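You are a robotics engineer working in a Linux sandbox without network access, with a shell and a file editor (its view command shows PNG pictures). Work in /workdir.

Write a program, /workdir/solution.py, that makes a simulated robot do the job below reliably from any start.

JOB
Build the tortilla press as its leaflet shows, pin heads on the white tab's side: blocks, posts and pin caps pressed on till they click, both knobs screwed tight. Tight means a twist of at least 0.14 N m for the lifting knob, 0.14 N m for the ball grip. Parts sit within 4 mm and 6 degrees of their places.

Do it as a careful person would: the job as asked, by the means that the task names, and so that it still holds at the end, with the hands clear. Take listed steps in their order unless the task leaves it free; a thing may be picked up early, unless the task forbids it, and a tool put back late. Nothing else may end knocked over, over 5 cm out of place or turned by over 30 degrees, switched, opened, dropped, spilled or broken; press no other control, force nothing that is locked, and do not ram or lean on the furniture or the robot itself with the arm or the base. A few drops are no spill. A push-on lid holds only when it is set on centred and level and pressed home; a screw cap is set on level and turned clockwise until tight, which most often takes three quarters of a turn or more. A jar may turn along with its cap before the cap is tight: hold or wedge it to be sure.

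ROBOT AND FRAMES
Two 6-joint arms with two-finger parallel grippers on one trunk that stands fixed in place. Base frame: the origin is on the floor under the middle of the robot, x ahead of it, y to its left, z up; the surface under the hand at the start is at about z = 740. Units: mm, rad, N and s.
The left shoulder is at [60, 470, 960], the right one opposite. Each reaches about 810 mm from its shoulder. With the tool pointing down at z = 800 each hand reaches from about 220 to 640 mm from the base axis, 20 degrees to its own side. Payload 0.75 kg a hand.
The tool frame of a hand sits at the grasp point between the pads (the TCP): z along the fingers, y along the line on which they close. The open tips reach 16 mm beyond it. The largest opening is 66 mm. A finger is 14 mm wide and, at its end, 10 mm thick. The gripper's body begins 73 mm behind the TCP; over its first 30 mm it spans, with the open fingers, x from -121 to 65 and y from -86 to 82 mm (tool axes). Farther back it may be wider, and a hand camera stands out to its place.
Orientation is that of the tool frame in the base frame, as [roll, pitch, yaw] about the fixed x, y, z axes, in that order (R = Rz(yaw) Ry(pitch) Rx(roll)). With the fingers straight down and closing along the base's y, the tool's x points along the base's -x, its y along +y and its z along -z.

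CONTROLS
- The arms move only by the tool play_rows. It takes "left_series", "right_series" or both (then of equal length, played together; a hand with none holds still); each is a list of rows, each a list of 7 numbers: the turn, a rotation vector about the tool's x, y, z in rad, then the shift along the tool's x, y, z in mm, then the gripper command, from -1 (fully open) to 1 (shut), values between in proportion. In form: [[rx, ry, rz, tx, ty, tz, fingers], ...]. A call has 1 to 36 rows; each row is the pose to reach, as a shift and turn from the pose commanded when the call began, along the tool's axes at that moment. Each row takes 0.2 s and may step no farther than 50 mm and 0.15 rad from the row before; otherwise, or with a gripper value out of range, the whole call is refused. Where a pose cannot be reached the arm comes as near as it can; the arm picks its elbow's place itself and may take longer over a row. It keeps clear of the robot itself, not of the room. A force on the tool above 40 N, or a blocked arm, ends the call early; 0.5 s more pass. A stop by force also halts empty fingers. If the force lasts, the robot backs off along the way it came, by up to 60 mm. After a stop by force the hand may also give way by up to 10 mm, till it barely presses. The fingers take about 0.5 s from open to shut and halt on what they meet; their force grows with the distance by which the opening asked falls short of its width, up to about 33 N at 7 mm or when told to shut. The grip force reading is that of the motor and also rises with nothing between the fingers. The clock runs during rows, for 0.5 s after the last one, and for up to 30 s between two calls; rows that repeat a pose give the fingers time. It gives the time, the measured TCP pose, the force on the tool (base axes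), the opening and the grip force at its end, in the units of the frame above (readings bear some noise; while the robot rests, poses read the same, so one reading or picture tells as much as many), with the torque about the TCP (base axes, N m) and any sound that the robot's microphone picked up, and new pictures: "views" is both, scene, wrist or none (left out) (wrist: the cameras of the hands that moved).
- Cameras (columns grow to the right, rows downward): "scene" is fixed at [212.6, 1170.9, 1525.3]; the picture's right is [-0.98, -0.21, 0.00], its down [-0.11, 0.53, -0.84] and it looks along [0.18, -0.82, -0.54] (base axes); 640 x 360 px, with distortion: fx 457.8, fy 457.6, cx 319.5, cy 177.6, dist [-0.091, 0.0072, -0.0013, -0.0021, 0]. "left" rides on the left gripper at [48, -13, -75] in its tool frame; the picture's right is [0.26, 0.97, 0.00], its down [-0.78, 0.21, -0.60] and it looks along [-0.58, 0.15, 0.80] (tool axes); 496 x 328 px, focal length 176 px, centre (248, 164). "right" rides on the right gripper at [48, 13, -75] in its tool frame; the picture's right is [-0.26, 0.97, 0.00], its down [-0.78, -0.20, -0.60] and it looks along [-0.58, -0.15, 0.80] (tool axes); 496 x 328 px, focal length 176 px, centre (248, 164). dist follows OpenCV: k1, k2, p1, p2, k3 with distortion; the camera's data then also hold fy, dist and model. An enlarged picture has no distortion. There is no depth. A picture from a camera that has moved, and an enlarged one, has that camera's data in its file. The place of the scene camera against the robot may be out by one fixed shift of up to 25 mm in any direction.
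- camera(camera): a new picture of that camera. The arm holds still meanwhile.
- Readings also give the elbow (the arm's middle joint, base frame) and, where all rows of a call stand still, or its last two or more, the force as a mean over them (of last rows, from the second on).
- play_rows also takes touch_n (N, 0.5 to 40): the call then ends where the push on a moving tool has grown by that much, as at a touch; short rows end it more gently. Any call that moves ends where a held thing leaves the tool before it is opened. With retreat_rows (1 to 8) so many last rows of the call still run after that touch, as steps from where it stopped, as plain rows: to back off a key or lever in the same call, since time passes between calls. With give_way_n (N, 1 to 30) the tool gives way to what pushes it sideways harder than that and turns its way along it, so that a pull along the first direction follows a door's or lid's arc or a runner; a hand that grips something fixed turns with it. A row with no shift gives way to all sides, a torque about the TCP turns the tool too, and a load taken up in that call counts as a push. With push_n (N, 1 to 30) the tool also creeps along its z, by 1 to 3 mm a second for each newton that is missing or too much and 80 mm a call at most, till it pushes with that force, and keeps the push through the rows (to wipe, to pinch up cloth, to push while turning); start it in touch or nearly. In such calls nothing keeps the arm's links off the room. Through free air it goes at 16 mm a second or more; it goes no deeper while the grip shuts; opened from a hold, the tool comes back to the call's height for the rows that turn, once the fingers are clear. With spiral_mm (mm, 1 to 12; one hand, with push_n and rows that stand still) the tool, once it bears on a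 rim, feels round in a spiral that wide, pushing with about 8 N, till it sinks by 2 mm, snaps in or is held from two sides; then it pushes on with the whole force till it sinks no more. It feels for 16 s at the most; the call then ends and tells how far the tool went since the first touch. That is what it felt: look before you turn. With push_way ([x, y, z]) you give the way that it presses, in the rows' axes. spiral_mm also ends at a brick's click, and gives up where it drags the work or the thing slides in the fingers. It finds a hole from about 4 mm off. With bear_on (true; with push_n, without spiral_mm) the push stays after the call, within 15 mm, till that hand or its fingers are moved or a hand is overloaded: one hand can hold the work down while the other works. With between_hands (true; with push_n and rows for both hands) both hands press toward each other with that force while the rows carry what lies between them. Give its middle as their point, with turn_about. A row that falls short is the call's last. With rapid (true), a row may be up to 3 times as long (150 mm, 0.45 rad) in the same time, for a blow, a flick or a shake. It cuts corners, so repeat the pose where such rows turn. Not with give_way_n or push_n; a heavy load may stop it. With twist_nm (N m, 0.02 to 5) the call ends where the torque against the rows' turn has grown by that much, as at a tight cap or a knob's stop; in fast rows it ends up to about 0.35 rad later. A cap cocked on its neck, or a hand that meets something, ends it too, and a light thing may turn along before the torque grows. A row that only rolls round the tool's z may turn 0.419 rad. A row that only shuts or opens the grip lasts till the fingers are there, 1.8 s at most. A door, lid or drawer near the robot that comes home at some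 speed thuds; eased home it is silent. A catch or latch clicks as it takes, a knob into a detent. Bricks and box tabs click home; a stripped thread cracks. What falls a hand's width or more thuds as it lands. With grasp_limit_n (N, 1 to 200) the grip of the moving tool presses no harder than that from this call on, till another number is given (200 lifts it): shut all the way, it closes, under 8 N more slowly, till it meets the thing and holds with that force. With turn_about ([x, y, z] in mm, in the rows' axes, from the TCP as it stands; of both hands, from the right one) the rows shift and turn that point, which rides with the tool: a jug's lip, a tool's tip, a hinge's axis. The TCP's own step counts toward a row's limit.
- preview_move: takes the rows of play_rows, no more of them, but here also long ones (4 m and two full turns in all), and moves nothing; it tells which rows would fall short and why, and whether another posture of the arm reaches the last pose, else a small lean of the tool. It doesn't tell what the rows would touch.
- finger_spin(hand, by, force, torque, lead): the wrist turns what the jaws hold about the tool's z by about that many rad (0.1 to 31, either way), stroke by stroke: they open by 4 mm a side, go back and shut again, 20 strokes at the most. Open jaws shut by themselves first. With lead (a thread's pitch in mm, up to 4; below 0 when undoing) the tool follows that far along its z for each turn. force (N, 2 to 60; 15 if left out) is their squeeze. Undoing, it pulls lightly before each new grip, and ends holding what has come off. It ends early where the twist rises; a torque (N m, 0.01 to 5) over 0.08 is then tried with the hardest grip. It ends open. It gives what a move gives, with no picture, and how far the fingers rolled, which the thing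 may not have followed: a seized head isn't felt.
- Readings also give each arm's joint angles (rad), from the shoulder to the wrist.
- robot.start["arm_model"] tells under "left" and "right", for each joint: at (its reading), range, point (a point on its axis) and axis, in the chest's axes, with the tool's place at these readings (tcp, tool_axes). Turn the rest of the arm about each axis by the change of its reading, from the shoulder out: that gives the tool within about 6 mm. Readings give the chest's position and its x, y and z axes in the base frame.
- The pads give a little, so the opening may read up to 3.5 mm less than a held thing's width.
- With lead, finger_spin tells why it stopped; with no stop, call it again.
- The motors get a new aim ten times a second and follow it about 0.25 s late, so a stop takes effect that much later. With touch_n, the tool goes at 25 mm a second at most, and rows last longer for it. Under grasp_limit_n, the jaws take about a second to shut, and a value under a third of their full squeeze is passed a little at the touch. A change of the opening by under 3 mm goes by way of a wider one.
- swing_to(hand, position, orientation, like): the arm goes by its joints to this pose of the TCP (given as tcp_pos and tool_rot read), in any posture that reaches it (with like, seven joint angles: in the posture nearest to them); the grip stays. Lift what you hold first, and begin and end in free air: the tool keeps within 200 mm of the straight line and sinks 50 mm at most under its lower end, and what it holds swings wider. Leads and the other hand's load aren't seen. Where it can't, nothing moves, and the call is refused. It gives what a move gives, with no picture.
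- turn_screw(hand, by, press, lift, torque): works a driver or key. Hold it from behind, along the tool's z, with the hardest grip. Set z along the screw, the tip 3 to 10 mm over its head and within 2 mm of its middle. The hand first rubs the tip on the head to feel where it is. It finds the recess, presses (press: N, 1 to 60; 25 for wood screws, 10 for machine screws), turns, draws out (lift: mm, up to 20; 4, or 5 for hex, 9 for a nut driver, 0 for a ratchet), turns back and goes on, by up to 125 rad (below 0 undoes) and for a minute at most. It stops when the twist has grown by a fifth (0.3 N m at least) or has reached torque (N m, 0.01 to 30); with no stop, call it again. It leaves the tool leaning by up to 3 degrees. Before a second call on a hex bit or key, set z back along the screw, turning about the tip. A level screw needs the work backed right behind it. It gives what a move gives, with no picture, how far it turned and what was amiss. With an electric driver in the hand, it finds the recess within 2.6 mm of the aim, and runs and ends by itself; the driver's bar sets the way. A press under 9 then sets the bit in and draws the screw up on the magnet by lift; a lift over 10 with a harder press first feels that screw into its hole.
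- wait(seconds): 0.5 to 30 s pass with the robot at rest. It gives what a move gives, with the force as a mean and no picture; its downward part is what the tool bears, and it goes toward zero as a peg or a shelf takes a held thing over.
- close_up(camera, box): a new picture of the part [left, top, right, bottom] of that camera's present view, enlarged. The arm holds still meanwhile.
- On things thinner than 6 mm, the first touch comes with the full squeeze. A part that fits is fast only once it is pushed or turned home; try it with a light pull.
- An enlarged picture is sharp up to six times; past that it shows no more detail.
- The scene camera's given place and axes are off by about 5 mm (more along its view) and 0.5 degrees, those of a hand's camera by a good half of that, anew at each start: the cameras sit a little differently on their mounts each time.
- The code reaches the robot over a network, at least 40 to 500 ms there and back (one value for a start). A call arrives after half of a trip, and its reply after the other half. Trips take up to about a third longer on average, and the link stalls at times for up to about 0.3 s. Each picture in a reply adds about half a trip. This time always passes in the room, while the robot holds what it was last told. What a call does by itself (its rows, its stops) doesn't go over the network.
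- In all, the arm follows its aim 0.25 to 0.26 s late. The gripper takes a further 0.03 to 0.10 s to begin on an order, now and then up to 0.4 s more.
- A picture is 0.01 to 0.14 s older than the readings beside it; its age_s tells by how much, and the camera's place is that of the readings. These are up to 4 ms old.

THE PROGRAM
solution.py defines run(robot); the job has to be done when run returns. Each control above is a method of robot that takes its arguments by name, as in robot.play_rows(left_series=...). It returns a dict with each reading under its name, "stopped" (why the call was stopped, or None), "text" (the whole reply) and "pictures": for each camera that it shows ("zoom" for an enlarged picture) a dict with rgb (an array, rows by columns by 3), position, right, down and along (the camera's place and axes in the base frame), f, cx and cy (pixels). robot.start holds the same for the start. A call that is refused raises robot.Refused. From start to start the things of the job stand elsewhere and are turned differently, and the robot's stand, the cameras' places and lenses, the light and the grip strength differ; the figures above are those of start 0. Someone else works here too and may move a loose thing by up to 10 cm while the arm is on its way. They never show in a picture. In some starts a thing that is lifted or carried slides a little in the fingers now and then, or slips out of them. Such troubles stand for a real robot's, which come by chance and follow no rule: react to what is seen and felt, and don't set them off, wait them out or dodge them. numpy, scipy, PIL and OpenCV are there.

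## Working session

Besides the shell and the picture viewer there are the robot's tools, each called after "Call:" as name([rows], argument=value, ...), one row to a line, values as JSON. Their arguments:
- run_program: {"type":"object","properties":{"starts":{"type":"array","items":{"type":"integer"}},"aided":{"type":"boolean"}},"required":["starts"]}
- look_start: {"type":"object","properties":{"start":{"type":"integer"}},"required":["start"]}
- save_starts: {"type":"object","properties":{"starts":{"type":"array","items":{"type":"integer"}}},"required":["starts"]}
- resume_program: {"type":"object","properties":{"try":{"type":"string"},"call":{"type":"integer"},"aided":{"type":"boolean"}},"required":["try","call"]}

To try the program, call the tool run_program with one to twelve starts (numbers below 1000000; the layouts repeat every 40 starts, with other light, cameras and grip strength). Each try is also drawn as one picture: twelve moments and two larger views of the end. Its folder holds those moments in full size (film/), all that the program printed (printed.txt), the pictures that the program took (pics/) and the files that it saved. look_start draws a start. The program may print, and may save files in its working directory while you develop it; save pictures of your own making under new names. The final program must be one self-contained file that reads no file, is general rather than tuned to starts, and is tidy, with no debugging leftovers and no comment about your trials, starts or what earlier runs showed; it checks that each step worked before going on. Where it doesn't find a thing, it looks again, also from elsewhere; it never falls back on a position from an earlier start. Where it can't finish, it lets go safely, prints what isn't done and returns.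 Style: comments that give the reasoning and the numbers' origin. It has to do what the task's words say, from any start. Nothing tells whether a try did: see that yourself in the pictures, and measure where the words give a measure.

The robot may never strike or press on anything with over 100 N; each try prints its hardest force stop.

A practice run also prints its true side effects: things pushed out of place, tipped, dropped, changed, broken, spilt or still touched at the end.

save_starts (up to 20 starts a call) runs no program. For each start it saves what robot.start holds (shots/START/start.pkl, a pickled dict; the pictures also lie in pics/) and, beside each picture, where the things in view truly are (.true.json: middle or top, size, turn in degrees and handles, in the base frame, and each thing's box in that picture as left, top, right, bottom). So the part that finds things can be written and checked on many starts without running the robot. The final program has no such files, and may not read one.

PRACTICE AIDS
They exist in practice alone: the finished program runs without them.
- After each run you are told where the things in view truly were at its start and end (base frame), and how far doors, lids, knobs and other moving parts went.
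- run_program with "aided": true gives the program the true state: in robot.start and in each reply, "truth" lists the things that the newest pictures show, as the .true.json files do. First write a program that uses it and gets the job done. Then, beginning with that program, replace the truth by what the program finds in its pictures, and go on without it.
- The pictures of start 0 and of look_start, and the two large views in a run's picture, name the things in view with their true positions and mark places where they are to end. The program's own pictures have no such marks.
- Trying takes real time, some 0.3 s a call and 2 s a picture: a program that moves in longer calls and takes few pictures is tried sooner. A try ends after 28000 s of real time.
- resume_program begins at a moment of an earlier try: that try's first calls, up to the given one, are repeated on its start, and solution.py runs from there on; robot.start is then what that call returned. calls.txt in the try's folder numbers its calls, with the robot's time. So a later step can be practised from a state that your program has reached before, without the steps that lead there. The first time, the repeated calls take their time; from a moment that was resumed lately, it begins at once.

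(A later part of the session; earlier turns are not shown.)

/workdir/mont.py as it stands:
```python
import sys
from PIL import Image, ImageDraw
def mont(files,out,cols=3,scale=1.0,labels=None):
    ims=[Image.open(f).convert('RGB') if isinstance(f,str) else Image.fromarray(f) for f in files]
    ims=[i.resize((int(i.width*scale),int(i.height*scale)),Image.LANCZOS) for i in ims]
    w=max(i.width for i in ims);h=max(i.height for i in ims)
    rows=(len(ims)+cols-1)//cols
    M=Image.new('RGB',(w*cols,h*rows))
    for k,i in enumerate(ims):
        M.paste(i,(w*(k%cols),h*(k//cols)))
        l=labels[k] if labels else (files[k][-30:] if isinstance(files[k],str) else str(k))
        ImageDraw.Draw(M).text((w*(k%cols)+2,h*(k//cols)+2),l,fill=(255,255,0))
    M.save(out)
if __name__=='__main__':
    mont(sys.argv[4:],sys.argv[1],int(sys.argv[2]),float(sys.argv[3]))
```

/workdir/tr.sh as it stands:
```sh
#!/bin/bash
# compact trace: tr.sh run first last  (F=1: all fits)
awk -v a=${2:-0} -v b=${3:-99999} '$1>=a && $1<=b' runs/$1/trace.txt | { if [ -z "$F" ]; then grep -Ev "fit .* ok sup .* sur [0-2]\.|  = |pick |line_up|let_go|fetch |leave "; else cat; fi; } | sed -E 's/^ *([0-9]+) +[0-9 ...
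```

```bash
cd /workdir; cat dev/harness.py dev/load.py; F=1 ./tr.sh 033_start13 0 45
```

```text
"""Development harness: loads src/ as module prog, traces it, and keeps checkpoints."""
import sys,os,types,time,pickle,glob,functools,traceback
sys.path[:0]=['/workdir/dev','/workdir']
import numpy as np, cv2, load
cv2.setNumThreads(1)
np.set_printoptions(precision=2,suppress=True,linewidth=220)
P=types.ModuleType('prog'); sys.modules['prog']=P; load.load(P.__dict__)
S=types.SimpleNamespace(n=0,clock=0,log=None,truth={},now=[],world=None,depth=0,fits=[],made=[],t0=time.time())
def log(*a):
    if S.log is None: S.log=open('trace.txt','w',buffering=1)
    print(f'{S.n:4d} {S.clock:6.1f} '+' '*S.depth+' '.join(str(x) for x in a),file=S.log)
class Proxy:
    def __init__(s,robot): s.r=robot; s.start=robot.start; s.Refused=robot.Refused; s.take(robot.start)
    def take(s,r):
        S.clock=r.get('clock',S.clock)
        if r.get('truth'):
            S.now=r['truth']
            held=[a.held.kind for a in S.world.arms if a.held] if S.world else []
            for t in r['truth']:
                key=t['name'],tuple(t['centre']); old=S.truth.get(key)
                if S.world and t['name'] in NAMES and NAMES[t['name']] not in held and (old is None and any(k[0]==key[0] for k in S.truth) or old and old['tilt']!=t['tilt']):
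                    log('   truth',NAMES[t['name']],t['centre'],t['yaw'],t['tilt'],t['foot_top_z'])
                S.truth[key]=t
    def __getattr__(s,name):
        f=getattr(s.r,name)
        def call(**k):
            S.n+=1; r=f(**k); s.take(r)
            extra=[l for l in r['text'].split('\n') if l and not l.startswith(('left_','right_','clock','chest','truth','left joints allow','right joints allow'))] if 'clock' in r else []
            if extra or name not in('play_rows','close_up'): log('  >',name,{a:b for a,b in k.items() if 'series' not in a},' | '.join(extra)[:400])
            return r
        return call
def overlay(pic,shape,poses,blockers):
    im=pic.rgb.copy()
    for pose,col in zip(poses,[(255,0,255),(0,255,0)]):
        o=P.Outline(pic,shape,pose,blockers,spacing=4 if col[0]==0 else 9,most=1500)
        for (u,v) in o.pixels: cv2.circle(im,(int(u*16),int(v*16)),10,col,-1,cv2.LINE_AA,4)
    return im
def kind_of(shape): return next((k for k,v in P.SHAPES.items() if v is shape),None) or next((t.kind for t in S.world.things if t.shape is shape),'fingers')
def trace_fits():
    enl=P.Arm.enlarge
    def enl2(self,*a,**k):
        p=enl(self,*a,**k); p.n=S.n; p.tint=self.tint; p.side=self.side; return p
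    P.Arm.enlarge=enl2
    init=P.Fit.__init__
    def init2(self,pictures,shape,guess,spread,blockers=(),*a,**k):
        init(self,pictures,shape,guess,spread,blockers,*a,**k); self.args=(pictures,shape,guess,spread,blockers); S.last=self; S.made.append(self)
    P.Fit.__init__=init2
    def report(f,found,what):
        pics,shape,guess,spread,bl=f.args; kind=what.kind if what else 'fingers'; d=P.own_difference(guess,f.pose)
        log(f'fit {kind} {found} sup {f.support:.2f} sur {f.surprise:.1f} det {f.details:.2f} n {f.count} d {d[:3].round(1)} {(d[3:]/P.DEG).round(1)} sd {np.sqrt(np.diag(f.spread))[:3]} {(np.sqrt(np.diag(f.spread))[3:]/P.DEG).round(1)}')
        os.makedirs('ov',exist_ok=True)
        for p in pics: cv2.imwrite(f'ov/{p.n:04d}_{kind.replace(" ","")}.jpg',overlay(p,shape,[guess,f.pose],bl)[...,::-1])
        S.fits.append(dict(kind=kind,pics=[(p.n,p.tint,p.side) for p in pics],guess=guess,pose=f.pose,spread=spread,found=found,support=f.support,gap=[a.gap for a in S.world.arms if a.side==pics[0].side][0],bl=[(kind_of(s),T) for s,T in bl[:1]]+[(kind_of(s),T) for s,T in bl[1:] if kind_of(s)!='fingers']))
    for name in ('see','find_fingers','best_of'):
        def wrap(f,name):
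            def g(self,*a,**k):
                S.last=None; S.made=[]; r=f(self,*a,**k); what=a[1] if len(a)>1 else None
                if S.made: S.last=max(S.made,key=lambda x:x.merit)
                if name=='best_of': report(r[1],f'best {r[0]}/{len(a[4])}',what)
                elif S.last: report(S.last,'ok' if r else 'FAIL',what)
                return r
            return g
        setattr(P.World,name,wrap(getattr(P.World,name),name))
def short(x):
    if isinstance(x,P.Arm): return x.side
    if isinstance(x,P.Thing): return f'{x.kind}{x.place.slot.start//6}'
    if isinstance(x,np.ndarray) and x.shape==(4,4): return f'{x[:3,3].round(1)}z{x[:3,2].round(2)}'
    if isinstance(x,(float,np.floating)): return f'{x:.2f}'
    if isinstance(x,(list,tuple)): return '('+' '.join(short(v) for v in x[:4])+')'
    if isinstance(x,(int,str,bool,np.bool_,np.ndarray)) or x is None: return str(x)
    return type(x).__name__
def trace(cls,*names):
    for name in names:
        if not hasattr(cls,name): continue
        def wrap(f,name):
            def g(self,*a,**k):
                log(name,short(self) if isinstance(self,P.Arm) else '',*map(short,a),*[f'{x}={short(y)}' for x,y in k.items()]); S.depth+=1
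                try: r=f(self,*a,**k)
                except Exception as e: log('!!',repr(e)[:200],'' if isinstance(e,P.Trouble) else traceback.format_exc(limit=-3)); raise
                finally: S.depth-=1
                if r is not None and r is not True: log(' =',short(r))
                return r
            return g
        setattr(cls,name,wrap(getattr(cls,name),name))
def trace_close_in():
    f=P.Arm.close_in; m=P.Arm.miss
    def miss(self,*a):
        r=m(self,*a); S.misses.append(r); return r
    def g(self,goal,*a,**k):
        S.misses=[]; r=f(self,goal,*a,**k)
        log('close_in',self.side,short(goal),r,' '.join(f'{np.linalg.norm(np.cross(x[:3],a[0])):.1f}/{x[:3]@a[0]:.1f}/{np.linalg.norm(x[3:])/P.DEG:.1f}' for x in S.misses),S.misses[-1][:3].round(1) if S.misses else '','trim',(self.trims[self.ways,range(6)]*1000).round(0),'F',self.force); return r
    S.misses=[]; P.Arm.miss=miss; P.Arm.close_in=g
NAMES={'press base':'base','hinge block':'block','lever post':'post','pressing disc':'disc','top plate':'plate','press lever':'lever','long pin':'long pin','short pin':'short pin','pin cap':'cap','lifting knob':'knob','ball grip':'ball','pin rest':'rest'}
def true_pose(t):
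    kind=NAMES[t['name']]; s=P.SHAPES[kind]; R=P.rot(t['yaw']*P.DEG*P.Z); c=np.array(t['centre'],float)
    if t['tilt']>45: R=R@P.rot(np.pi/2*P.X)
    lo=np.min([p.low for p in s.pieces],0); hi=np.max([p.high for p in s.pieces],0)
    T=P.frame(R,c-R@((lo+hi)/2))
    if t['tilt']<3 and t['foot_top_z'][0]<742: T[2,3]=742 if kind=='base' else 740
    return kind,T
def cheat(J,start):
    """things from the saved truth of this start"""
    import json
    d={}; w,F=J.world,J.finder
    for c in ('scene','left','right'):
        for t in json.load(open(f'/workdir/shots/{start}/pics/000_{c}.true.json'))['things']: d[t['name'],tuple(t['centre'])]=t
    d.update(S.truth)
    for t in d.values():
        if t['name'] in NAMES and NAMES[t['name']] in P.KIT:
            kind,T=true_pose(t); thing=next(x for x in F.missing if x.kind==kind); F.missing.remove(thing); w.things.append(thing)
            thing.place.reset(T,P.carried(P.spread_of([2,2,.4],[.2,.2,2]),P.frame(T[:3,:3])))
    w.things+=F.riders; F.riders=[]; assert not F.missing,[x.kind for x in F.missing]
def start_no(): return int(os.getcwd().rsplit('start',1)[1].split('_')[0])
def finish():
    pickle.dump(S.fits,open('fits.pkl','wb')); pickle.dump(getattr(S,'moves',[]),open('moves.pkl','wb')); print('calls',S.n,'clock',S.clock,'real',round(time.time()-S.t0),'cpu',round(time.process_time()))
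def checkpoint(obj,name=''):
    w=S.world; r=w.link.robot; rep=w.link.reply; w.link.robot=None; w.link.reply=None
    pickle.dump(obj,open(f'ck_{S.n}.pkl','wb')); w.link.robot=r; w.link.reply=rep; log('== checkpoint',S.n,name)
def restore(robot,run,n):
    obj=pickle.load(open(f'/workdir/runs/{run}/ck_{n}.pkl','rb')); w=S.world=getattr(obj,'world',obj)
    w.link.robot=Proxy(robot); w.link.reply=robot.start; S.n=n; return obj
def snap(arm,name,points=None,margin=30):
    p=arm.shoot(points,margin); os.makedirs('ov',exist_ok=True); cv2.imwrite(f'ov/{S.n:04d}_{name}.jpg',p.rgb[...,::-1]); return p
def truth(*kinds):
    return [(NAMES[t['name']],t['centre'],t['yaw'],t['tilt'],t['foot_top_z'],{k:v for k,v in t.items() if k not in('name','centre','yaw','tilt','foot_top_z','size','box')}) for t in S.now if NAMES.get(t['name']) in kinds]
def state(arm):
    c=arm.angles(arm.command); f=arm.angles(arm.felt_command); r=arm.link.reply
    return f"F {arm.force.round(1)} inst {r[arm.side+'_wrist_force']} T {r[arm.side+'_torque']} cmd-q-sag {((c-arm.q-P.Posture(arm,arm.q).sag())*1000).round(0)} felt-cmd {((f-c)*1000).round(0)} gap {arm.gap}"
def off(f):
    return f'miss {f.miss().round(1)} turn {(P.own_difference(f.host.pose@f.seat,f.part.pose)[3:]/P.DEG).round(1)}'
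def lies(part):
    h=P.HINGED.get(part.kind) or P.Hinged(P.DISC_SEAT,0*P.X,-89*P.Y,0)
    def f(T): return f'hole {(P.apply(P.inv(h.seat)@T,h.hole)-h.hole)[:2].round(1)} tail {(P.apply(P.inv(h.seat)@T,h.tail)-h.tail)[:2].round(1)}'
    t={NAMES[x['name']]:true_pose(x)[1] for x in S.now if NAMES.get(x['name']) in (part.kind,'base')}
    return f(part.place.value)+(' TRUE '+f(P.inv(t['base'])@t[part.kind]) if len(t)==2 else '')
def trace_all():
    trace_fits(); trace_close_in(); trace(P.World,'travel','overlook'); trace(P.Hands,'grasp','let_go','set_down','enter','line_up','lay_down','centre','move_aside','reach','screw','withdraw'); trace(P.Job,'thread','push_home','gap_at_head','find_pin','pinch','slide_press','straighten','recover','look_again','review','press_again')
    trace(P.Finder,'search','lose'); trace(P.Planner,'stroke','slide')
    S.moves=[]; play=P.Arm.play
    def play2(self,poses,**k):
        q0=self.q; c=self.angles(np.array([self.command]+self.rows(poses))); r=play(self,poses,**k)
        S.moves.append(dict(n=S.n,side=self.side,q0=q0,q=self.q,cmd=c,load=self.load and self.load.kind,ok=r,opt=k,F=self.force,strain=self.strain,by=sys._getframe(1).f_code.co_name)); return r
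    P.Arm.play=play2
    g=P.Arm.glide
    def glide(self,goal,*a,**k):
        r=g(self,goal,*a,**k); f=self.fitting
        log('glide',self.side,short(goal),'left',P.difference(self.pose,goal)[:3].round(1),'F',self.force,off(f) if f and f.part is self.held else ''); return r
    P.Arm.glide=glide
    lp=P.Link.play
    def lplay(self,moves,**k):
        r=lp(self,moves,**k); by=[x.name for x in traceback.extract_stack()]
        if len(moves)>1: log('both',[(a.side,a.force,a.pose[:3,3].round(1)) for a in moves],*[off(a.fitting) for a in moves if a.held])
        elif 'tighten' in by or 'roll' in by:
            a=next(iter(moves)); log('roll q6',round(a.q[5],3),'cmd',round(a.angles(a.command)[5],3),'twist',round(a.twist,2),'gap',a.gap,'z',a.pose[2,3].round(1),'F',a.force)
        return r
    P.Link.play=lplay
    lv=P.Hands.inspect
    def inspect(self,arm,part,pose): lv(self,arm,part,pose); log('left',part.kind,lies(part))
    P.Hands.inspect=inspect
    rv=P.Job.review
    def review(self):
        r=rv(self); log('reviewed',*[k+' '+lies(self.fitted(k)) for k in P.HINGED if self.fitted(k)],'base',self.base.pose[:2,3].round(1),round(P.yaw_of(self.base.pose)/P.DEG,1)); return r
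    P.Job.review=review
    hs=P.Hands.slide
    def slide(self,base,prods,way):
        log('SLIDE to',way[-1][:2,3].round(1),round(P.yaw_of(way[-1])/P.DEG,1),'via',way[12][:2,3].round(1),[(p.arm.side,p.grip.pose[:3,3].round(),p.grip.pose[:3,2].round(2),round(p.cost,1)) for p in prods]); hs(self,base,prods,way)
    P.Hands.slide=slide
    sf=P.Arm.set_fingers
    def set_fingers(self,o,*a,**k): sf(self,o,*a,**k); log('fingers',self.side,round(o,1),'gap',self.gap)
    P.Arm.set_fingers=set_fingers
    pl=P.Planner.plan
    def plan(self,part,*a,**k):
        t=time.process_time(); r0=pl(self,part,*a,**k); r=r0[1:]; lean=lambda h:round(np.arccos(min(1,-(h.pose@h.grip.pose)[2,2]))/P.DEG)
        if np.isinf(r0[0]): log('plan',short(part),'inf'); return r0
        log('plan',short(part),f'{r0[0]:.1f}',r[0].arm.side,'width',r[0].grip.width,'slant'*(r[0].grip is not r[0].grip.square),f'{r[0].cost:.1f}/{lean(r[0])} > {r[1].cost:.1f}/{lean(r[1])}',short(r[1].pose),r[2],f'cpu {time.process_time()-t:.1f}'); return r0
    P.Planner.plan=plan
    for name in ('survey','upright','disc','plate','pin','knob','lever','cap','finish'):
        def wrap(f,name):
            def g(self,*a):
                log('#### step',name,*a)
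                try: f(self,*a)
                except Exception as e: log('#### TROUBLE',repr(e),' < '.join(f'{x.name}:{x.lineno}' for x in traceback.extract_tb(e.__traceback__)[::-1] if 'src' in x.filename)); raise
                if name=='survey': log('corner',self.world.corner); errors()
            return g
        setattr(P.Job,name,wrap(getattr(P.Job,name),name))
    ji=P.Job.__init__
    def jinit(self,r): ji(self,r); S.job=self; S.world=self.world
    P.Job.__init__=jinit
    cf=P.Finder.confirm
    def confirm(self,arm,thing,*a):
        r=cf(self,arm,thing,*a)
        if r: log('FOUND',thing.kind,thing.middle.round(1),short(thing.pose),'yaw',round(P.yaw_of(thing.pose)/P.DEG,1))
        return r
    P.Finder.confirm=confirm
def errors():
    for t in S.world.things:
        c=[true_pose(x)[1] for x in S.truth.values() if NAMES.get(x['name'])==t.kind]
        if c and t.holder is None:
            T=min(c,key=lambda T:np.linalg.norm(T[:3,3]-t.pose[:3,3])); log('  error',t.kind,(t.pose[:3,3]-T[:3,3]).round(1),round(P.wrap(P.yaw_of(t.pose)-P.yaw_of(T),np.pi)/P.DEG,1))
"""Loads the source sections into one namespace, as the built program has them."""
import glob,os
def source(upto='z'):
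    return '\n\n'.join(open(f).read() for f in sorted(glob.glob('/workdir/src/*.py')) if os.path.basename(f)[0]<=upto)
def load(ns,upto='z'):
    for f in sorted(glob.glob('/workdir/src/*.py')):
        if os.path.basename(f)[0]<=upto: exec(compile(open(f).read(),f,'exec'),ns)
0 #### step survey
0 overlook (390 130 740.00) 330 (left)
0 travel right [330 -440 1010]
1 travel left [363.9 142.2 987.1]
2 = left
4 fit fingers ok sup 0.97 sur 0.9 det 0.96 n 249 d [-0.3 0.3 -0.2] [0.2 0.2 -0.1]
9 fit base best 0/2 sup 0.92 sur 3.9 det 0.83 n 267 d [-3.2 3.1 -3.6] [2.8 3.4 1.7]
10 fit base ok sup 0.93 sur 2.9 det 0.86 n 269 d [-0.8 0.8 -3.7] [3 3.6 0]
10 FOUND base [374 151 757.7] [374 151.1 742] yaw -101.5
15 fit plate best 0/2 sup 0.84 sur 1.5 det 0.77 n 400 d [0.5 1.8 1.3] [0.6 0.4 0.2]
16 fit plate ok sup 0.83 sur 1.5 det 0.76 n 400 d [-0.3 0.2 1.3] [0.6 0.4 0]
16 FOUND plate [360.5 414.5 759.3] [361.8 397.8 740] yaw -86.0
17 fit post best 0/1 sup 0.29 sur 1.4 det 0.00 n 210 d [6.1 1.2 0.3] [-0.2 0 3.7]
18 fit block best 0/2 sup 0.88 sur 2.0 det 0.00 n 146 d [0.9 -0.4 3.1] [-0 0.5 -7.8]
19 fit block ok sup 0.86 sur 1.3 det 0.00 n 146 d [-0.3 0 2.9] [0 0.5 -0]
19 FOUND block [402.8 -100.3 753.1] [402.8 -100.4 740.1] yaw 112.7
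20 fit block best 0/2 sup 0.61 sur 2.0 det 0.00 n 94 d [0.8 1.7 3.4] [-0 -0.3 6.4]
20 overlook (358.00 -36.00 740.00) 330 (right)
20 travel left [330 440 1010]
21 travel right [332.2 -48.4 987]
22 = right
24 fit fingers ok sup 0.90 sur 1.8 det 0.85 n 225 d [-1.8 0.2 4] [-0 0.2 -0.1]
25 fit base ok sup 0.66 sur 3.0 det 0.37 n 268 d [-1.6 -32.6 -15.2] [0.5 -0.9 2.5]
29 fit post best 0/3 sup 0.80 sur 1.9 det 0.69 n 213 d [-0.3 -0.5 2.5] [0.4 0.4 -6.9]
30 fit post ok sup 0.80 sur 1.6 det 0.65 n 220 d [-0.2 0.1 3.3] [0.5 0.5 -0]
30 FOUND post [329.1 -121.9 772.6] [329.2 -122 740.1] yaw 162.6
31 fit post best 0/2 sup 0.34 sur 1.9 det 0.40 n 169 d [4 0.1 0.5] [-0.4 -0.1 -7.3]
32 fit block best 0/3 sup 0.86 sur 1.8 det 0.57 n 153 d [-0.7 0.4 0.6] [-0.5 0.2 7.9]
33 fit block ok sup 0.86 sur 0.9 det 0.56 n 153 d [-0.1 -0.1 0.5] [-0.4 0.2 0.1]
33 FOUND block [428.9 -107.4 753] [428.9 -107.4 740] yaw 111.1
34 fit knob best 0/1 sup 0.77 sur 0.6 det 0.59 n 141 d [-0.7 -0.7 1.1] [0.1 -0.2 -0.8]
35 fit knob ok sup 0.76 sur 0.6 det 0.56 n 141 d [0 0 1.1] [0.1 -0.1 -1]
35 FOUND knob [350 -179.8 750] [350 -179.8 740] yaw -1.7
36 search 
36 overlook (348.00 -75.00 740.00) 330 (left right) 0
36 travel right [324.1 -87.3 983.2]
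37 = right
40 overlook (568.00 -75.00 740.00) 330 (left right) 0
40 travel right [462.4 -87.3 960.4]
41 = right
45 fit rest best 0/2 sup 0.73 sur 1.0 det 0.70 n 400 d [-2.3 -0.3 -0.1] [-0.4 0.1 -1.9]
```

```bash
cd /workdir; cat src/e_arm.py
```

```text
# ----------------------------------------------------------------------------------------------
# The arms
# ----------------------------------------------------------------------------------------------
# Lengths from the robot's arm model: shoulder to elbow, elbow to wrist, wrist to TCP.
UPPER_ARM, FOREARM, WRIST = np.array([59.55, 0.0, 300.0]), 300.0, 199.8
JOINTS = [0, 1, 3, 4, 5, 6]          # the readings' third angle is always 0
# Measured in free motion: how far each joint gives way (rad for each N m).
GIVE = np.array([14, 8, 7, 17, 17, 65]) / 1000
OPEN, EMPTY = 66.0, 2.5              # the thinnest thing to hold, a pin's shank, reads 4.5 mm or more
# The robot's own stand reaches this far ahead and this high (probed with preview_move, plus 12 mm).
STAND = (180.0, 858.0)
HAND_CORNERS = np.vstack([piece.corners for piece in HAND_BODY])


class Trouble(Exception):
    """A step didn't work out; it may be tried again. lost is a thing that has to be looked for."""

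    def __init__(self, what, lost=None):
        super().__init__(what)
        self.lost = lost


def about_y(angle):
    c, s = np.cos(angle), np.sin(angle)
    return np.array([[c, 0, s], [0, 1, 0], [-s, 0, c]])


def about_z(angle):
    c, s = np.cos(angle), np.sin(angle)
    return np.array([[c, -s, 0], [s, c, 0], [0, 0, 1]])


class Posture:
    def __init__(self, arm, q):
        waist = about_z(-arm.sign * q[0])
        self.upper = waist @ about_y(q[1])
        self.fore = waist @ about_y(q[1] + q[2])
        rolled = self.fore @ about_z(-arm.sign * q[3])
        R = rolled @ about_y(q[4]) @ about_z(-arm.sign * q[5])
        self.elbow = arm.shoulder + self.upper @ UPPER_ARM
        self.wrist = self.elbow + FOREARM * self.fore[:, 2]
        self.tool = frame(R, self.wrist + WRIST * R[:, 2])
        self.axes = np.array([-arm.sign * Z, waist[:, 1], waist[:, 1], -arm.sign * self.fore[:, 2],
                              rolled[:, 1], -arm.sign * R[:, 2]])
        self.pivots = np.array([arm.shoulder] * 2 + [self.elbow] + [self.wrist] * 3)

    def rates(self, point):
        """The shift of a point on the hand, and the hand's turn, for a turn of each joint."""
        return np.vstack([np.cross(self.axes, point - self.pivots).T, self.axes.T])

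    def torques(self, point, force, torque=(0, 0, 0)):
        return self.rates(point).T @ np.r_[np.asarray(force) / 1000, torque]

    def sag(self):
        """How far each command must lie from its joint to bear the arm's weight (fitted to the
        readings in many postures)."""
        links = np.array([self.upper[:, 2], self.fore[:, 2], self.tool[:3, 2]])
        weights = [[0, 0, 0], [15.5, 12, 3.8], [0, 9.5, 2.4], [0, 0, 7], [0, 0, 6], [0, 0, 0]]
        return np.sum(self.axes @ np.cross(links, Z).T * weights, 1) / 1000

    def friction(self):
        """How far each joint trails its command as it moves; the shoulder does so more under load."""
        return np.array([3, 7.7 + 340 * abs(self.sag()[1]), 7.5, 3, 3.5, 3]) / 1000


class Arm:
    """Joint angles here are always those that the motors read; poses are the true ones, as far
    as the pictures have told the difference."""

    def __init__(self, link, belief, corner, side, start):
        self.link, self.corner, self.side, self.sign = link, corner, side, 1 if side == "left" else -1
        self.shoulder = np.round(start["chest position"]) + (60, 470 * self.sign, 0)
        self.q, self.opening = None, OPEN
        # The part in the fingers, the same if the arm bears it, how it was taken, what it rode on
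        # before, and the seat that it is bound for.
        self.held = self.load = self.hold = self.taken_from = self.fitting = None
        self.zero = Offset(belief, np.zeros(6), np.diag(np.array([1, 1, 1, 2.5, 2.5, 2.5]) * DEG) ** 2)
        self.flex = Offset(belief, [0, -0.42, -0.44, 0, 0, 0], np.diag([0, 0.25, 0.27, 0.6, 0.5, 0]) ** 2)
        self.drift = Offset(belief, np.zeros(6), spread_of(0.8, 0.25))
        self.read(start)
        self.lens = Picture(start["pictures"][side])
        self.tint = np.zeros(2)
        self.read_mount = inv(Posture(self, self.q).tool) @ self.lens.read
        self.mount = Offset(belief, self.read_mount, spread_of(2.5, 0.3))
        self.command, self.ways, self.trims = self.felt_command, np.ones(6, int), np.zeros((2, 6))
        self.rests, self.setbacks = 1, []

    # Where the arm is
    def angles(self, tool):
        """The joint angles that give a pose (or each of an array of them), with the elbow up and the
        wrist bent down. Out of reach, the elbow's angle says so by being straight."""
        x, y, z = np.moveaxis(tool[..., :3, 3] - WRIST * tool[..., :3, 2] - self.shoulder, -1, 0)
        upper, out = np.linalg.norm(UPPER_ARM), np.hypot(x, y)
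        bend = np.arccos(np.clip((out ** 2 + z ** 2 - upper ** 2 - FOREARM ** 2) / (2 * upper * FOREARM), -1, 1))
        lean = np.arctan2(out, z) - np.arctan2(FOREARM * np.sin(bend), upper + FOREARM * np.cos(bend))
        crank, heading = np.arctan2(UPPER_ARM[0], UPPER_ARM[2]), np.arctan2(y, x)
        c, s, cos, sin = np.cos(heading), np.sin(heading), np.cos(lean + bend), np.sin(lean + bend)
        fore = np.stack([c * cos, s * cos, -sin, -s, c, 0 * c, c * sin, s * sin, cos], -1)
        R = fore.reshape(x.shape + (3, 3)) @ tool[..., :3, :3]
        return np.stack([-self.sign * heading, lean - crank, bend + crank,
                         -self.sign * np.arctan2(R[..., 1, 2], R[..., 0, 2]), np.arccos(np.clip(R[..., 2, 2], -1, 1)),
                         -self.sign * np.arctan2(R[..., 2, 1], -R[..., 2, 0])], -1)

    def sag(self, q, force=(0, 0, 0)):
        """As Posture.sag, with the load's weight and a force that the TCP exerts."""
        posture, weight = Posture(self, q), WEIGHTS.get(self.load.kind, 0) if self.load else 0
        return posture.sag() + GIVE * posture.torques(posture.tool[:3, 3], force + weight * Z)

    def true_posture(self, q):
        return Posture(self, q + self.zero.value + self.flex.value * self.sag(q))

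    def pose_at(self, q):
        return nudged(self.true_posture(q).tool, self.drift.value)

    def solve(self, tool):
        q = self.angles(tool @ inv(nudged(np.eye(4), self.drift.value))) - self.zero.value
        return q - self.flex.value * self.sag(q)

    def effort(self, tool):
        """How awkward a pose is: 0 is easy, infinite is out of reach. Near a straight elbow or wrist
        the joints must go far for a small step of the hand, and friction spoils the aim. The other
        limits lie just inside the joints' ranges. Where things went wrong more than once, it counts too."""
        _, lean, elbow, twist, bend, roll = np.moveaxis(self.angles(tool) - self.zero.value, -1, 0)
        room = np.stack([1.19 - lean, elbow - 0.42, 1.9 - abs(twist), bend - 0.2, 2.1 - bend, 2.95 - abs(roll)], -1)
        cost = np.clip(1 - room / [0.08, 0.55, 1.0, 0.4, 0.2, 0.3], 0, 1) ** 2 @ [1, 3, 1, 1, 1, 1]
        alike = sum(np.exp(-(((tool - pose)[..., :3, :] / (0.4, 0.4, 0.4, 70)) ** 2).sum((-1, -2))) for pose in self.setbacks)
        cost += 2.5 * np.maximum(alike - 1, 0)
        x, z = (tool[..., k, :3] @ HAND_CORNERS.T + tool[..., k, 3:] for k in (0, 2))
        free = (tool[..., 0, 3] > 205) & ((x > STAND[0]) | (z > STAND[1])).all(-1)
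        return np.where(free & self.has_room(tool) & (room.min(-1) > 0), cost, np.inf)[()]

    def has_room(self, tool, slack=0.0):
        """Whether the hand's body keeps clear of the leaflet and of the next kit on the table. The
        leaflet stands behind all parts, over 400 mm from the table's edge, and leans back by 27
        degrees. The next kit begins 780 mm from the table's end and is up to 80 mm high."""
        x, y, z = (tool[..., k, :3] @ HAND_CORNERS.T + tool[..., k, 3:] for k in range(3))
        leaflet = np.maximum(tool[..., 0, 3:], self.corner[0] + 375) + 30 + 0.45 * (z - TABLE)
        return ((x < leaflet + slack) & ((y < self.corner[1] + 790) | (z > TABLE + 88 - slack))).all(-1)

    def raised(self, pose, height):
        """A pose lifted to a height, and drawn in if that is out of reach."""
        if height > pose[2, 3]:
            pose = moved(pose, (height - pose[2, 3]) * Z)
            for _ in range(12):
                if self.angles(pose)[2] < 0.45:
                    pose = moved(pose, 8 * unit((self.shoulder - pose[:3, 3]) * [1, 1, 0]))
        return pose

    @property
    def pose(self):
        return self.pose_at(self.q)

    @property
    def eye(self):
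        return self.pose @ self.mount.value

    def known(self):
        posture = self.true_posture(self.q)
        rates = np.kron(np.eye(2), posture.tool[:3, :3].T) @ posture.rates(posture.tool[:3, 3])
        return self.pose, rates @ self.zero.rates + rates * self.sag(self.q) @ self.flex.rates + self.drift.rates

    def known_eye(self):
        return self.mount.upon(*self.known())

    def read(self, reply):
        def value(name):
            return reply[f"{self.side}_{name}"]

        roll, pitch, yaw = value("tool_rot")
        tool = frame(rot(yaw * Z) @ rot(pitch * Y) @ rot(roll * X), value("tcp_pos"))
        self.arrive(self.angles(tool))
        self.gap = value("finger_gap")
        self.force = np.array(reply.get(f"{self.side}_mean force", value("wrist_force")), float)
        self.twist = -float(np.dot(value("torque"), tool[:3, 2]))
        # The forces are reckoned from the motors, so they tell how far off the command lies.
        posture = Posture(self, self.q)
        self.strain = GIVE * posture.torques(posture.wrist, self.force, value("torque"))
        self.felt_command = Posture(self, self.q + posture.sag() - self.strain).tool

    def arrive(self, q):
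        """The error that the joints' zeros and flex don't explain changes over about 150 mm."""
        if self.q is not None:
            way = difference(Posture(self, self.q).tool, Posture(self, q).tool)
            keep = np.exp(-(np.linalg.norm(way[:3]) + 150 * np.linalg.norm(way[3:])) / 150)
            self.drift.value *= keep
            self.drift.loosen((1 - keep ** 2) * spread_of(0.8, 0.25), keep)
        self.q = q

    # Moving
    def lead(self, q, force=(0, 0, 0)):
        """The joints' commands that bring them to these angles, with a force at the TCP. Each is
        led by its friction in the way that it is going, and by what has been learnt about that way."""
        return q + self.sag(q, force) + (2 * self.ways - 1) * Posture(self, q).friction() + self.trims[self.ways, range(6)]

    def commands(self, path, forces=itertools.repeat((0, 0, 0))):
        poses, before = [], self.q
        for q, force in zip(path, forces):
            self.ways, before = np.where(np.abs(q - before) > 0.0004, q > before, self.ways), q
            poses.append(Posture(self, self.lead(q, force)).tool)
        return poses

    def rows(self, poses):
        """The poses, with more put in wherever a step is longer than a row may be."""
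        steps, before = [], self.command
        for pose in poses:
            way = own_difference(before, pose)
            limit = 0.41 if np.abs(way[:5]).max() < 1e-6 else 0.145
            count = int(max(np.linalg.norm(way[:3]) / 48, np.linalg.norm(way[3:]) / limit)) + 1
            steps += [between(before, pose, (k + 1) / count) for k in range(count)]
            before = pose
        return steps

    def series(self, poses):
        ways = [own_difference(self.command, pose) for pose in poses]
        return [[*map(float, way[3:]), *map(float, way[:3]), float(1 - 2 * self.opening / OPEN)] for way in ways]

    def play(self, poses, **options):
        """Goes through commanded poses."""
        while poses:
            poses = self.rows(poses)
            now, poses = poses[:36], poses[36:]
            self.link.play({self: now}, **options)

    def follow(self, path):
        self.play(self.commands(path))

    def take_stock(self):
        """Rows count from the pose last commanded, which the robot doesn't tell. The forces show it
        within 2 mm at each rest, so it is the mean of those, begun anew after a stop."""
        self.rests += 1
        self.command = between(self.command, self.felt_command, max(1 / self.rests, 0.15))

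    def line(self, goal, speed=150.0, ease=True, start=None):
        """Joint angles for a straight way to a pose, slow at its end; speed in mm a second."""
        start = self.pose if start is None else start
        way = difference(start, goal)
        length = max(np.linalg.norm(way[:3]), 200 * np.linalg.norm(way[3:]), 1e-6)
        left, step = [0.0], 1.5 if ease else speed / 5
        while left[-1] + step < length:
            left.append(left[-1] + step)
            step = min(2 * step, speed / 5)
        return [self.solve(between(goal, start, rest / length)) for rest in left[::-1]]

    def miss(self, goal, point):
        """How far a point of the hand (in its own axes) is from where the goal has it, and the turn."""
        return difference(self.pose @ shift(*point), goal @ shift(*point))

    def close_in(self, goal, way, within, point=(0, 0, 0), tries=8):
        """Brings a point of the hand within so many mm of a goal, from which it will go on along a way.
        The joints stick and slip by 2 to 4 mrad, so small corrections fail. But a slow run-up
        from the same side ends in much the same place each time, and that can be trimmed."""
        q = self.solve(goal)
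        back = self.solve(moved(goal, -3 * way)) - q
        self.ways = np.where(np.abs(back) > 0.0005, back < 0, self.ways)
        back -= (2 * self.ways - 1) * (2 * Posture(self, q).friction() + 0.009)
        trims, before = self.trims.copy(), np.inf
        for count in range(tries):
            aim = self.lead(q)
            self.play([Posture(self, aim + share * back).tool for share in (0.6, 1, 0.7, 0.4, 0.2, 0.1, 0, 0)])
            miss = self.miss(goal, point)
            along, far = miss[:3] @ way, np.linalg.norm(miss[:3])
            # Friction alone shows as up to 20 N, and a miss that is its doing shrinks when it is trimmed.
            if np.linalg.norm(self.force) > 27 or count > 1 and far > max(5, 0.8 * before):
                self.trims = trims
                raise Trouble("something is in the hand's way")
            self.learn(q, 0.35 if count else 0.7)
            before = far
            if max(np.linalg.norm(miss[:3] - along * way), abs(along) / 2.5, 40 * np.linalg.norm(miss[3:])) < within:
                return

    def learn(self, q, share):
        """The joints should have come to these angles. Most of the miss holds for either way."""
        step = share * np.clip(q - self.q, -0.02, 0.02)
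        self.trims += 0.75 * step
        self.trims[self.ways, range(6)] += 0.25 * step

    def glide(self, goal, speed=60.0):
        """Straight on to a pose. Joints that have hardly any way to go are left as they stick."""
        path = self.line(goal, speed)
        way = path[-1] - self.solve(frame(goal[:3, :3], self.pose[:3, 3]))
        way = np.where(np.abs(path[-1] - self.q) > 0.02, path[-1] - self.q, way)
        self.ways = np.where(np.abs(way) > 0.008, way > 0, self.ways)
        self.play([Posture(self, self.lead(q)).tool for q in path + path[-1:]])

    def creep(self, goal, way, point=(0, 0, 0)):
        """Inches along a way to a goal that is a few mm off. The aim begins short of it, and moves on
        till the readings show that a point of the hand is there."""
        step = self.solve(moved(goal, 3 * way)) - self.q
        self.ways = np.where(np.abs(step) > 0.002, step > 0, self.ways)
        for ahead in np.arange(-1.2, 3, 0.8):
            if self.miss(goal, point)[:3] @ way < 0.6:
                return
            path = self.line(moved(goal, ahead * way), 15)
            self.play([Posture(self, self.lead(q)).tool for q in path + path[-1:]])

    def leaning(self, goal, force, yielding=False):
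        """Commands that lean on what holds the hand at a goal. They are worked out joint by joint,
        so that the force has no part that would shove the work sideways. A yielding hand only
        stands against the force: it is not helped over its own friction."""
        q = self.solve(goal)
        aim = q + self.sag(q, force) + self.trims.mean(0) if yielding else self.lead(q, force)
        return [Posture(self, q).tool for q in np.linspace(self.angles(self.command), aim, 6)[[1, 2, 3, 4, 5, 5, 5]]]

    def set_fingers(self, opening, rows=2, **options):
        self.opening = float(np.clip(opening, 0, OPEN))
        self.play([self.command] * rows, **options)

    # Looking
    def shoot(self, points=None, margin=0.0, finest=0.2):
        """A picture of these points of the room with a margin round them, or of the whole view.
        It is not enlarged beyond finest mm to a pixel."""
        size = np.array([self.lens.width, self.lens.height], float)
        middle, share = size / 2, 1.0
        if points is not None:
            seen = apply(inv(self.eye), points)
            pixels, depth = self.lens.project(seen), np.maximum(seen[:, 2:], 30)
            room = 1.2 * margin * self.lens.f / depth
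            low, high = np.clip((pixels - room).min(0), 0, size), np.clip((pixels + room).max(0), 0, size)
            share = np.clip(max(*(high - low) / size, finest * self.lens.f / np.median(depth)), 1 / 6, 1)
            middle = np.clip((low + high) / 2, share * size / 2, size - share * size / 2)
        return self.enlarge(middle - share * size / 2, share)

    def enlarge(self, corner, share):
        size = np.array([self.lens.width, self.lens.height], float)
        corners = np.r_[corner, corner + share * size].clip(0, np.r_[size, size])
        reply = self.link.call("close_up", camera=self.side, box=[float(v) for v in corners])
        picture = Picture(reply["pictures"]["zoom"], self.tint)
        self.arrive(self.angles(picture.read @ inv(self.read_mount)))
        return picture


class Link:
    """Calls the robot and hands the readings to both arms. It also keeps count of the sounds:
    a part snaps as it clicks home, and pops if it comes loose again."""

    def __init__(self, robot):
        self.robot, self.arms, self.reply = robot, [], robot.start
        self.snaps, self.clicks, self.cracked = 0, 0, False

    def call(self, control, **arguments):
        try:
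            self.reply = getattr(self.robot, control)(**arguments)
        except self.robot.Refused as refusal:
            raise Trouble(f"the robot refused: {refusal}") from None
        sounds = " ".join(line for line in self.reply["text"].splitlines() if line.startswith("heard"))
        self.snaps += sounds.count("snap")
        self.clicks += sounds.count("snap") - sounds.count("pop")
        self.cracked |= "crack" in sounds
        if "clock" in self.reply:
            for arm in self.arms:
                arm.read(self.reply)
        return self.reply

    def play(self, moves, **options):
        """One call of rows, for one arm or both."""
        series = {f"{arm.side}_series": arm.series(poses) for arm, poses in moves.items()}
        stopped = self.call("play_rows", **series, **options)["stopped"]
        for arm, poses in moves.items():
            # After a stop the robot holds the arm where it is, so the command lies above it by the sag.
            arm.command = Posture(arm, arm.q + Posture(arm, arm.q).sag()).tool if stopped else poses[-1]
            arm.rests *= not stopped
        for arm in self.arms:
            if arm.held and arm.gap < EMPTY:
                part = arm.held
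                part.ride_on(None if arm.load else arm.taken_from)
                arm.held = arm.load = None
                raise Trouble(f"the {part.kind} slipped out of the fingers", lost=part)
        if stopped:
            raise Trouble(f"the arm was stopped: {stopped}")
```

```bash
cd /workdir; for r in runs/02[5-9]* runs/03*; do grep -m1 -A6 'overlook.*(right)' $r/trace.txt 2>/dev/null | grep 'fit base' | sed "s|^|$r |" | cut -c1-140; done; python3 mont.py v/m.png 3 1.0 runs/033_start13/ov/0025_base.jpg runs/033_start8/ov/0027_base.jpg runs/032_start13/ov/0025_base.jpg
```

```text
runs/030_start0   30   28.0 fit base ok sup 0.91 sur 1.0 det 0.79 n 272 d [ 3.3 -3.8 -9.3] [-0.4 -0.8 -1. ] sd [0.28 0.12 0.48] [0.2 0.2 0.1
runs/030_start12   26   26.6 fit base ok sup 0.91 sur 1.0 det 0.80 n 256 d [  7.4 -10.6 -10.8] [-0.8 -1.1  0. ] sd [0.24 0.12 0.56] [0.2 0.2
runs/030_start14   28   22.2 fit base ok sup 0.93 sur 2.5 det 0.83 n 246 d [ -7.9 -10.1  -2.5] [-4.   2.3 -1.5] sd [0.29 0.36 0.65] [0.3 0.1
runs/030_start18   32   29.9 fit base ok sup 0.91 sur 1.7 det 0.68 n 251 d [-2.1 -2.4 -8.5] [ 1.5 -1.2  3.8] sd [0.64 0.35 0.75] [0.3 0.2 0.
runs/030_start2   32   38.4 fit base ok sup 0.91 sur 1.0 det 0.81 n 217 d [-16.1  -2.3   4.2] [-0.5  2.1  0.2] sd [0.4  0.13 0.79] [0.3 0.3 
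runs/030_start3   23   18.4 fit base ok sup 0.92 sur 1.0 det 0.81 n 300 d [-2.3 14.1 -2.5] [ 0.3  0.3 -0.6] sd [0.4  0.16 0.83] [0.2 0.3 0.1
runs/030_start5   26   20.9 fit base ok sup 0.95 sur 2.3 det 0.87 n 271 d [-4.8 -1.1 -4.8] [1. 0. 6.] sd [0.24 0.12 0.42] [0.2 0.1 0.1]
runs/030_start8   27   17.0 fit base ok sup 0.90 sur 1.8 det 0.85 n 276 d [  5.  -19.1  -7.2] [-1.5  0.2 -2.9] sd [0.26 0.13 0.46] [0.2 0.1 
runs/031_start1   29   17.7 fit base ok sup 0.93 sur 1.3 det 0.79 n 186 d [-9.6 -9.   1.7] [-0.4  1.5 -0.1] sd [0.44 0.17 0.94] [0.4 0.3 0.1
runs/031_start10   25   17.6 fit base ok sup 0.90 sur 2.1 det 0.76 n 244 d [ 5.3  2.4 -8.9] [-2.9 -0.  -2.1] sd [0.34 0.13 0.71] [0.3 0.2 0.
runs/031_start11   27   23.4 fit base ok sup 0.90 sur 1.9 det 0.79 n 265 d [  0.1  10.3 -11.7] [ 2.1 -1.3  2.6] sd [0.22 0.12 0.5 ] [0.2 0.2
runs/031_start13   26   18.8 fit base ok sup 0.89 sur 2.0 det 0.71 n 306 d [ -2.    4.9 -12.3] [ 0.9 -1.5  2.3] sd [0.26 0.09 0.49] [0.2 0.2
runs/031_start4   27   26.6 fit base ok sup 0.91 sur 2.1 det 0.80 n 320 d [ 6.  22.1 -3.7] [ 3.1 -1.3  2.3] sd [0.34 0.21 0.65] [0.2 0.2 0.1
runs/031_start6   33   21.7 fit base FAIL sup 0.41 sur 3.6 det 0.39 n 273 d [  9.9 -18.8 -13. ] [ 2.  -0.9  4.7] sd [0.43 0.31 0.89] [0.4 0.
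runs/031_start7   29   25.8 fit base ok sup 0.93 sur 2.5 det 0.80 n 286 d [  3.6 -19.8  -4.7] [-3.1  0.9 -4.6] sd [0.42 0.2  0.87] [0.3 0.3 
runs/031_start9   30   26.4 fit base ok sup 0.91 sur 1.6 det 0.84 n 323 d [-5.3 -6.6 -6. ] [ 0.8 -0.7  4.5] sd [0.45 0.19 0.87] [0.2 0.3 0.1
runs/032_start10   25   24.6 fit base ok sup 0.90 sur 2.1 det 0.73 n 237 d [ 4.7  1.9 -9.5] [-3.   0.1 -2.1] sd [0.34 0.14 0.72] [0.3 0.2 0.
runs/032_start13   25   26.5 fit base ok sup 0.88 sur 2.1 det 0.71 n 299 d [ -1.8   5.3 -12.3] [ 0.9 -1.5  2.4] sd [0.28 0.09 0.52] [0.2 0.2
runs/032_start15   41   46.8 fit base FAIL sup 0.58 sur 2.9 det 0.21 n 269 d [31.7  3.5  8.2] [ 1.2 -3.6 -1.5] sd [0.23 0.15 0.61] [0.3 0.3 
runs/032_start16   29   32.6 fit base ok sup 0.89 sur 1.5 det 0.78 n 349 d [ 1.9  9.7 -3.4] [ 1.4  0.1 -1.5] sd [0.39 0.21 0.73] [0.2 0.2 0.
runs/032_start4   27   26.0 fit base ok sup 0.92 sur 2.1 det 0.81 n 312 d [ 6.1 22.1 -3.8] [ 3.  -1.2  2.3] sd [0.43 0.23 0.81] [0.2 0.3 0.1
runs/032_start6   33   22.0 fit base FAIL sup 0.39 sur 3.0 det 0.37 n 277 d [ 11.  -18.9 -10.8] [ 2.1 -1.7  4.8] sd [0.44 0.32 0.92] [0.4 0.
runs/032_start7   29   31.2 fit base ok sup 0.92 sur 2.5 det 0.72 n 283 d [  3.2 -20.   -4.8] [-3.1  0.9 -4.6] sd [0.44 0.21 0.93] [0.3 0.3 
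runs/032_start9   30   25.7 fit base ok sup 0.92 sur 1.6 det 0.80 n 271 d [-5.  -6.6 -5.9] [ 0.8 -0.8  4.4] sd [0.53 0.22 1.02] [0.2 0.3 0.1
runs/033_start1   29   21.5 fit base ok sup 0.92 sur 1.4 det 0.78 n 194 d [-9.9 -9.   1.5] [-0.2  1.5 -0.1] sd [0.38 0.16 0.79] [0.3 0.3 0.1
runs/033_start12   26   27.9 fit base ok sup 0.90 sur 1.0 det 0.73 n 253 d [  6.2 -10.9 -10.1] [-0.8 -1.  -0.1] sd [0.26 0.12 0.6 ] [0.2 0.2
runs/033_start13   25   18.4 fit base ok sup 0.66 sur 3.0 det 0.37 n 268 d [ -1.6 -32.6 -15.2] [ 0.5 -0.9  2.5] sd [0.4  0.23 0.8 ] [0.3 0.2
runs/033_start17   27   21.8 fit base ok sup 0.93 sur 3.2 det 0.81 n 330 d [ 11.5   6.6 -10.9] [ 0.8 -1.7 -5.8] sd [0.37 0.15 0.81] [0.2 0.3
runs/033_start19   28   18.4 fit base ok sup 0.92 sur 2.5 det 0.68 n 257 d [  7.5  18.4 -11. ] [-0.9 -1.3  0.2] sd [0.4  0.2  0.74] [0.3 0.2
runs/033_start4   27   24.2 fit base ok sup 0.92 sur 2.1 det 0.83 n 318 d [ 6.1 22.  -4. ] [ 3.1 -1.3  2.3] sd [0.42 0.22 0.8 ] [0.2 0.3 0.1
runs/033_start7   29   25.6 fit base ok sup 0.92 sur 2.6 det 0.75 n 285 d [  3.6 -19.4  -4.5] [-3.1  1.  -4.6] sd [0.43 0.21 0.9 ] [0.3 0.3 
runs/033_start8   27   21.1 fit base ok sup 0.60 sur 2.4 det 0.38 n 263 d [ 6.7 17.5 -4.9] [ 0.6  0.9 -1.1] sd [0.41 0.31 0.81] [0.4 0.2 0.1
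```

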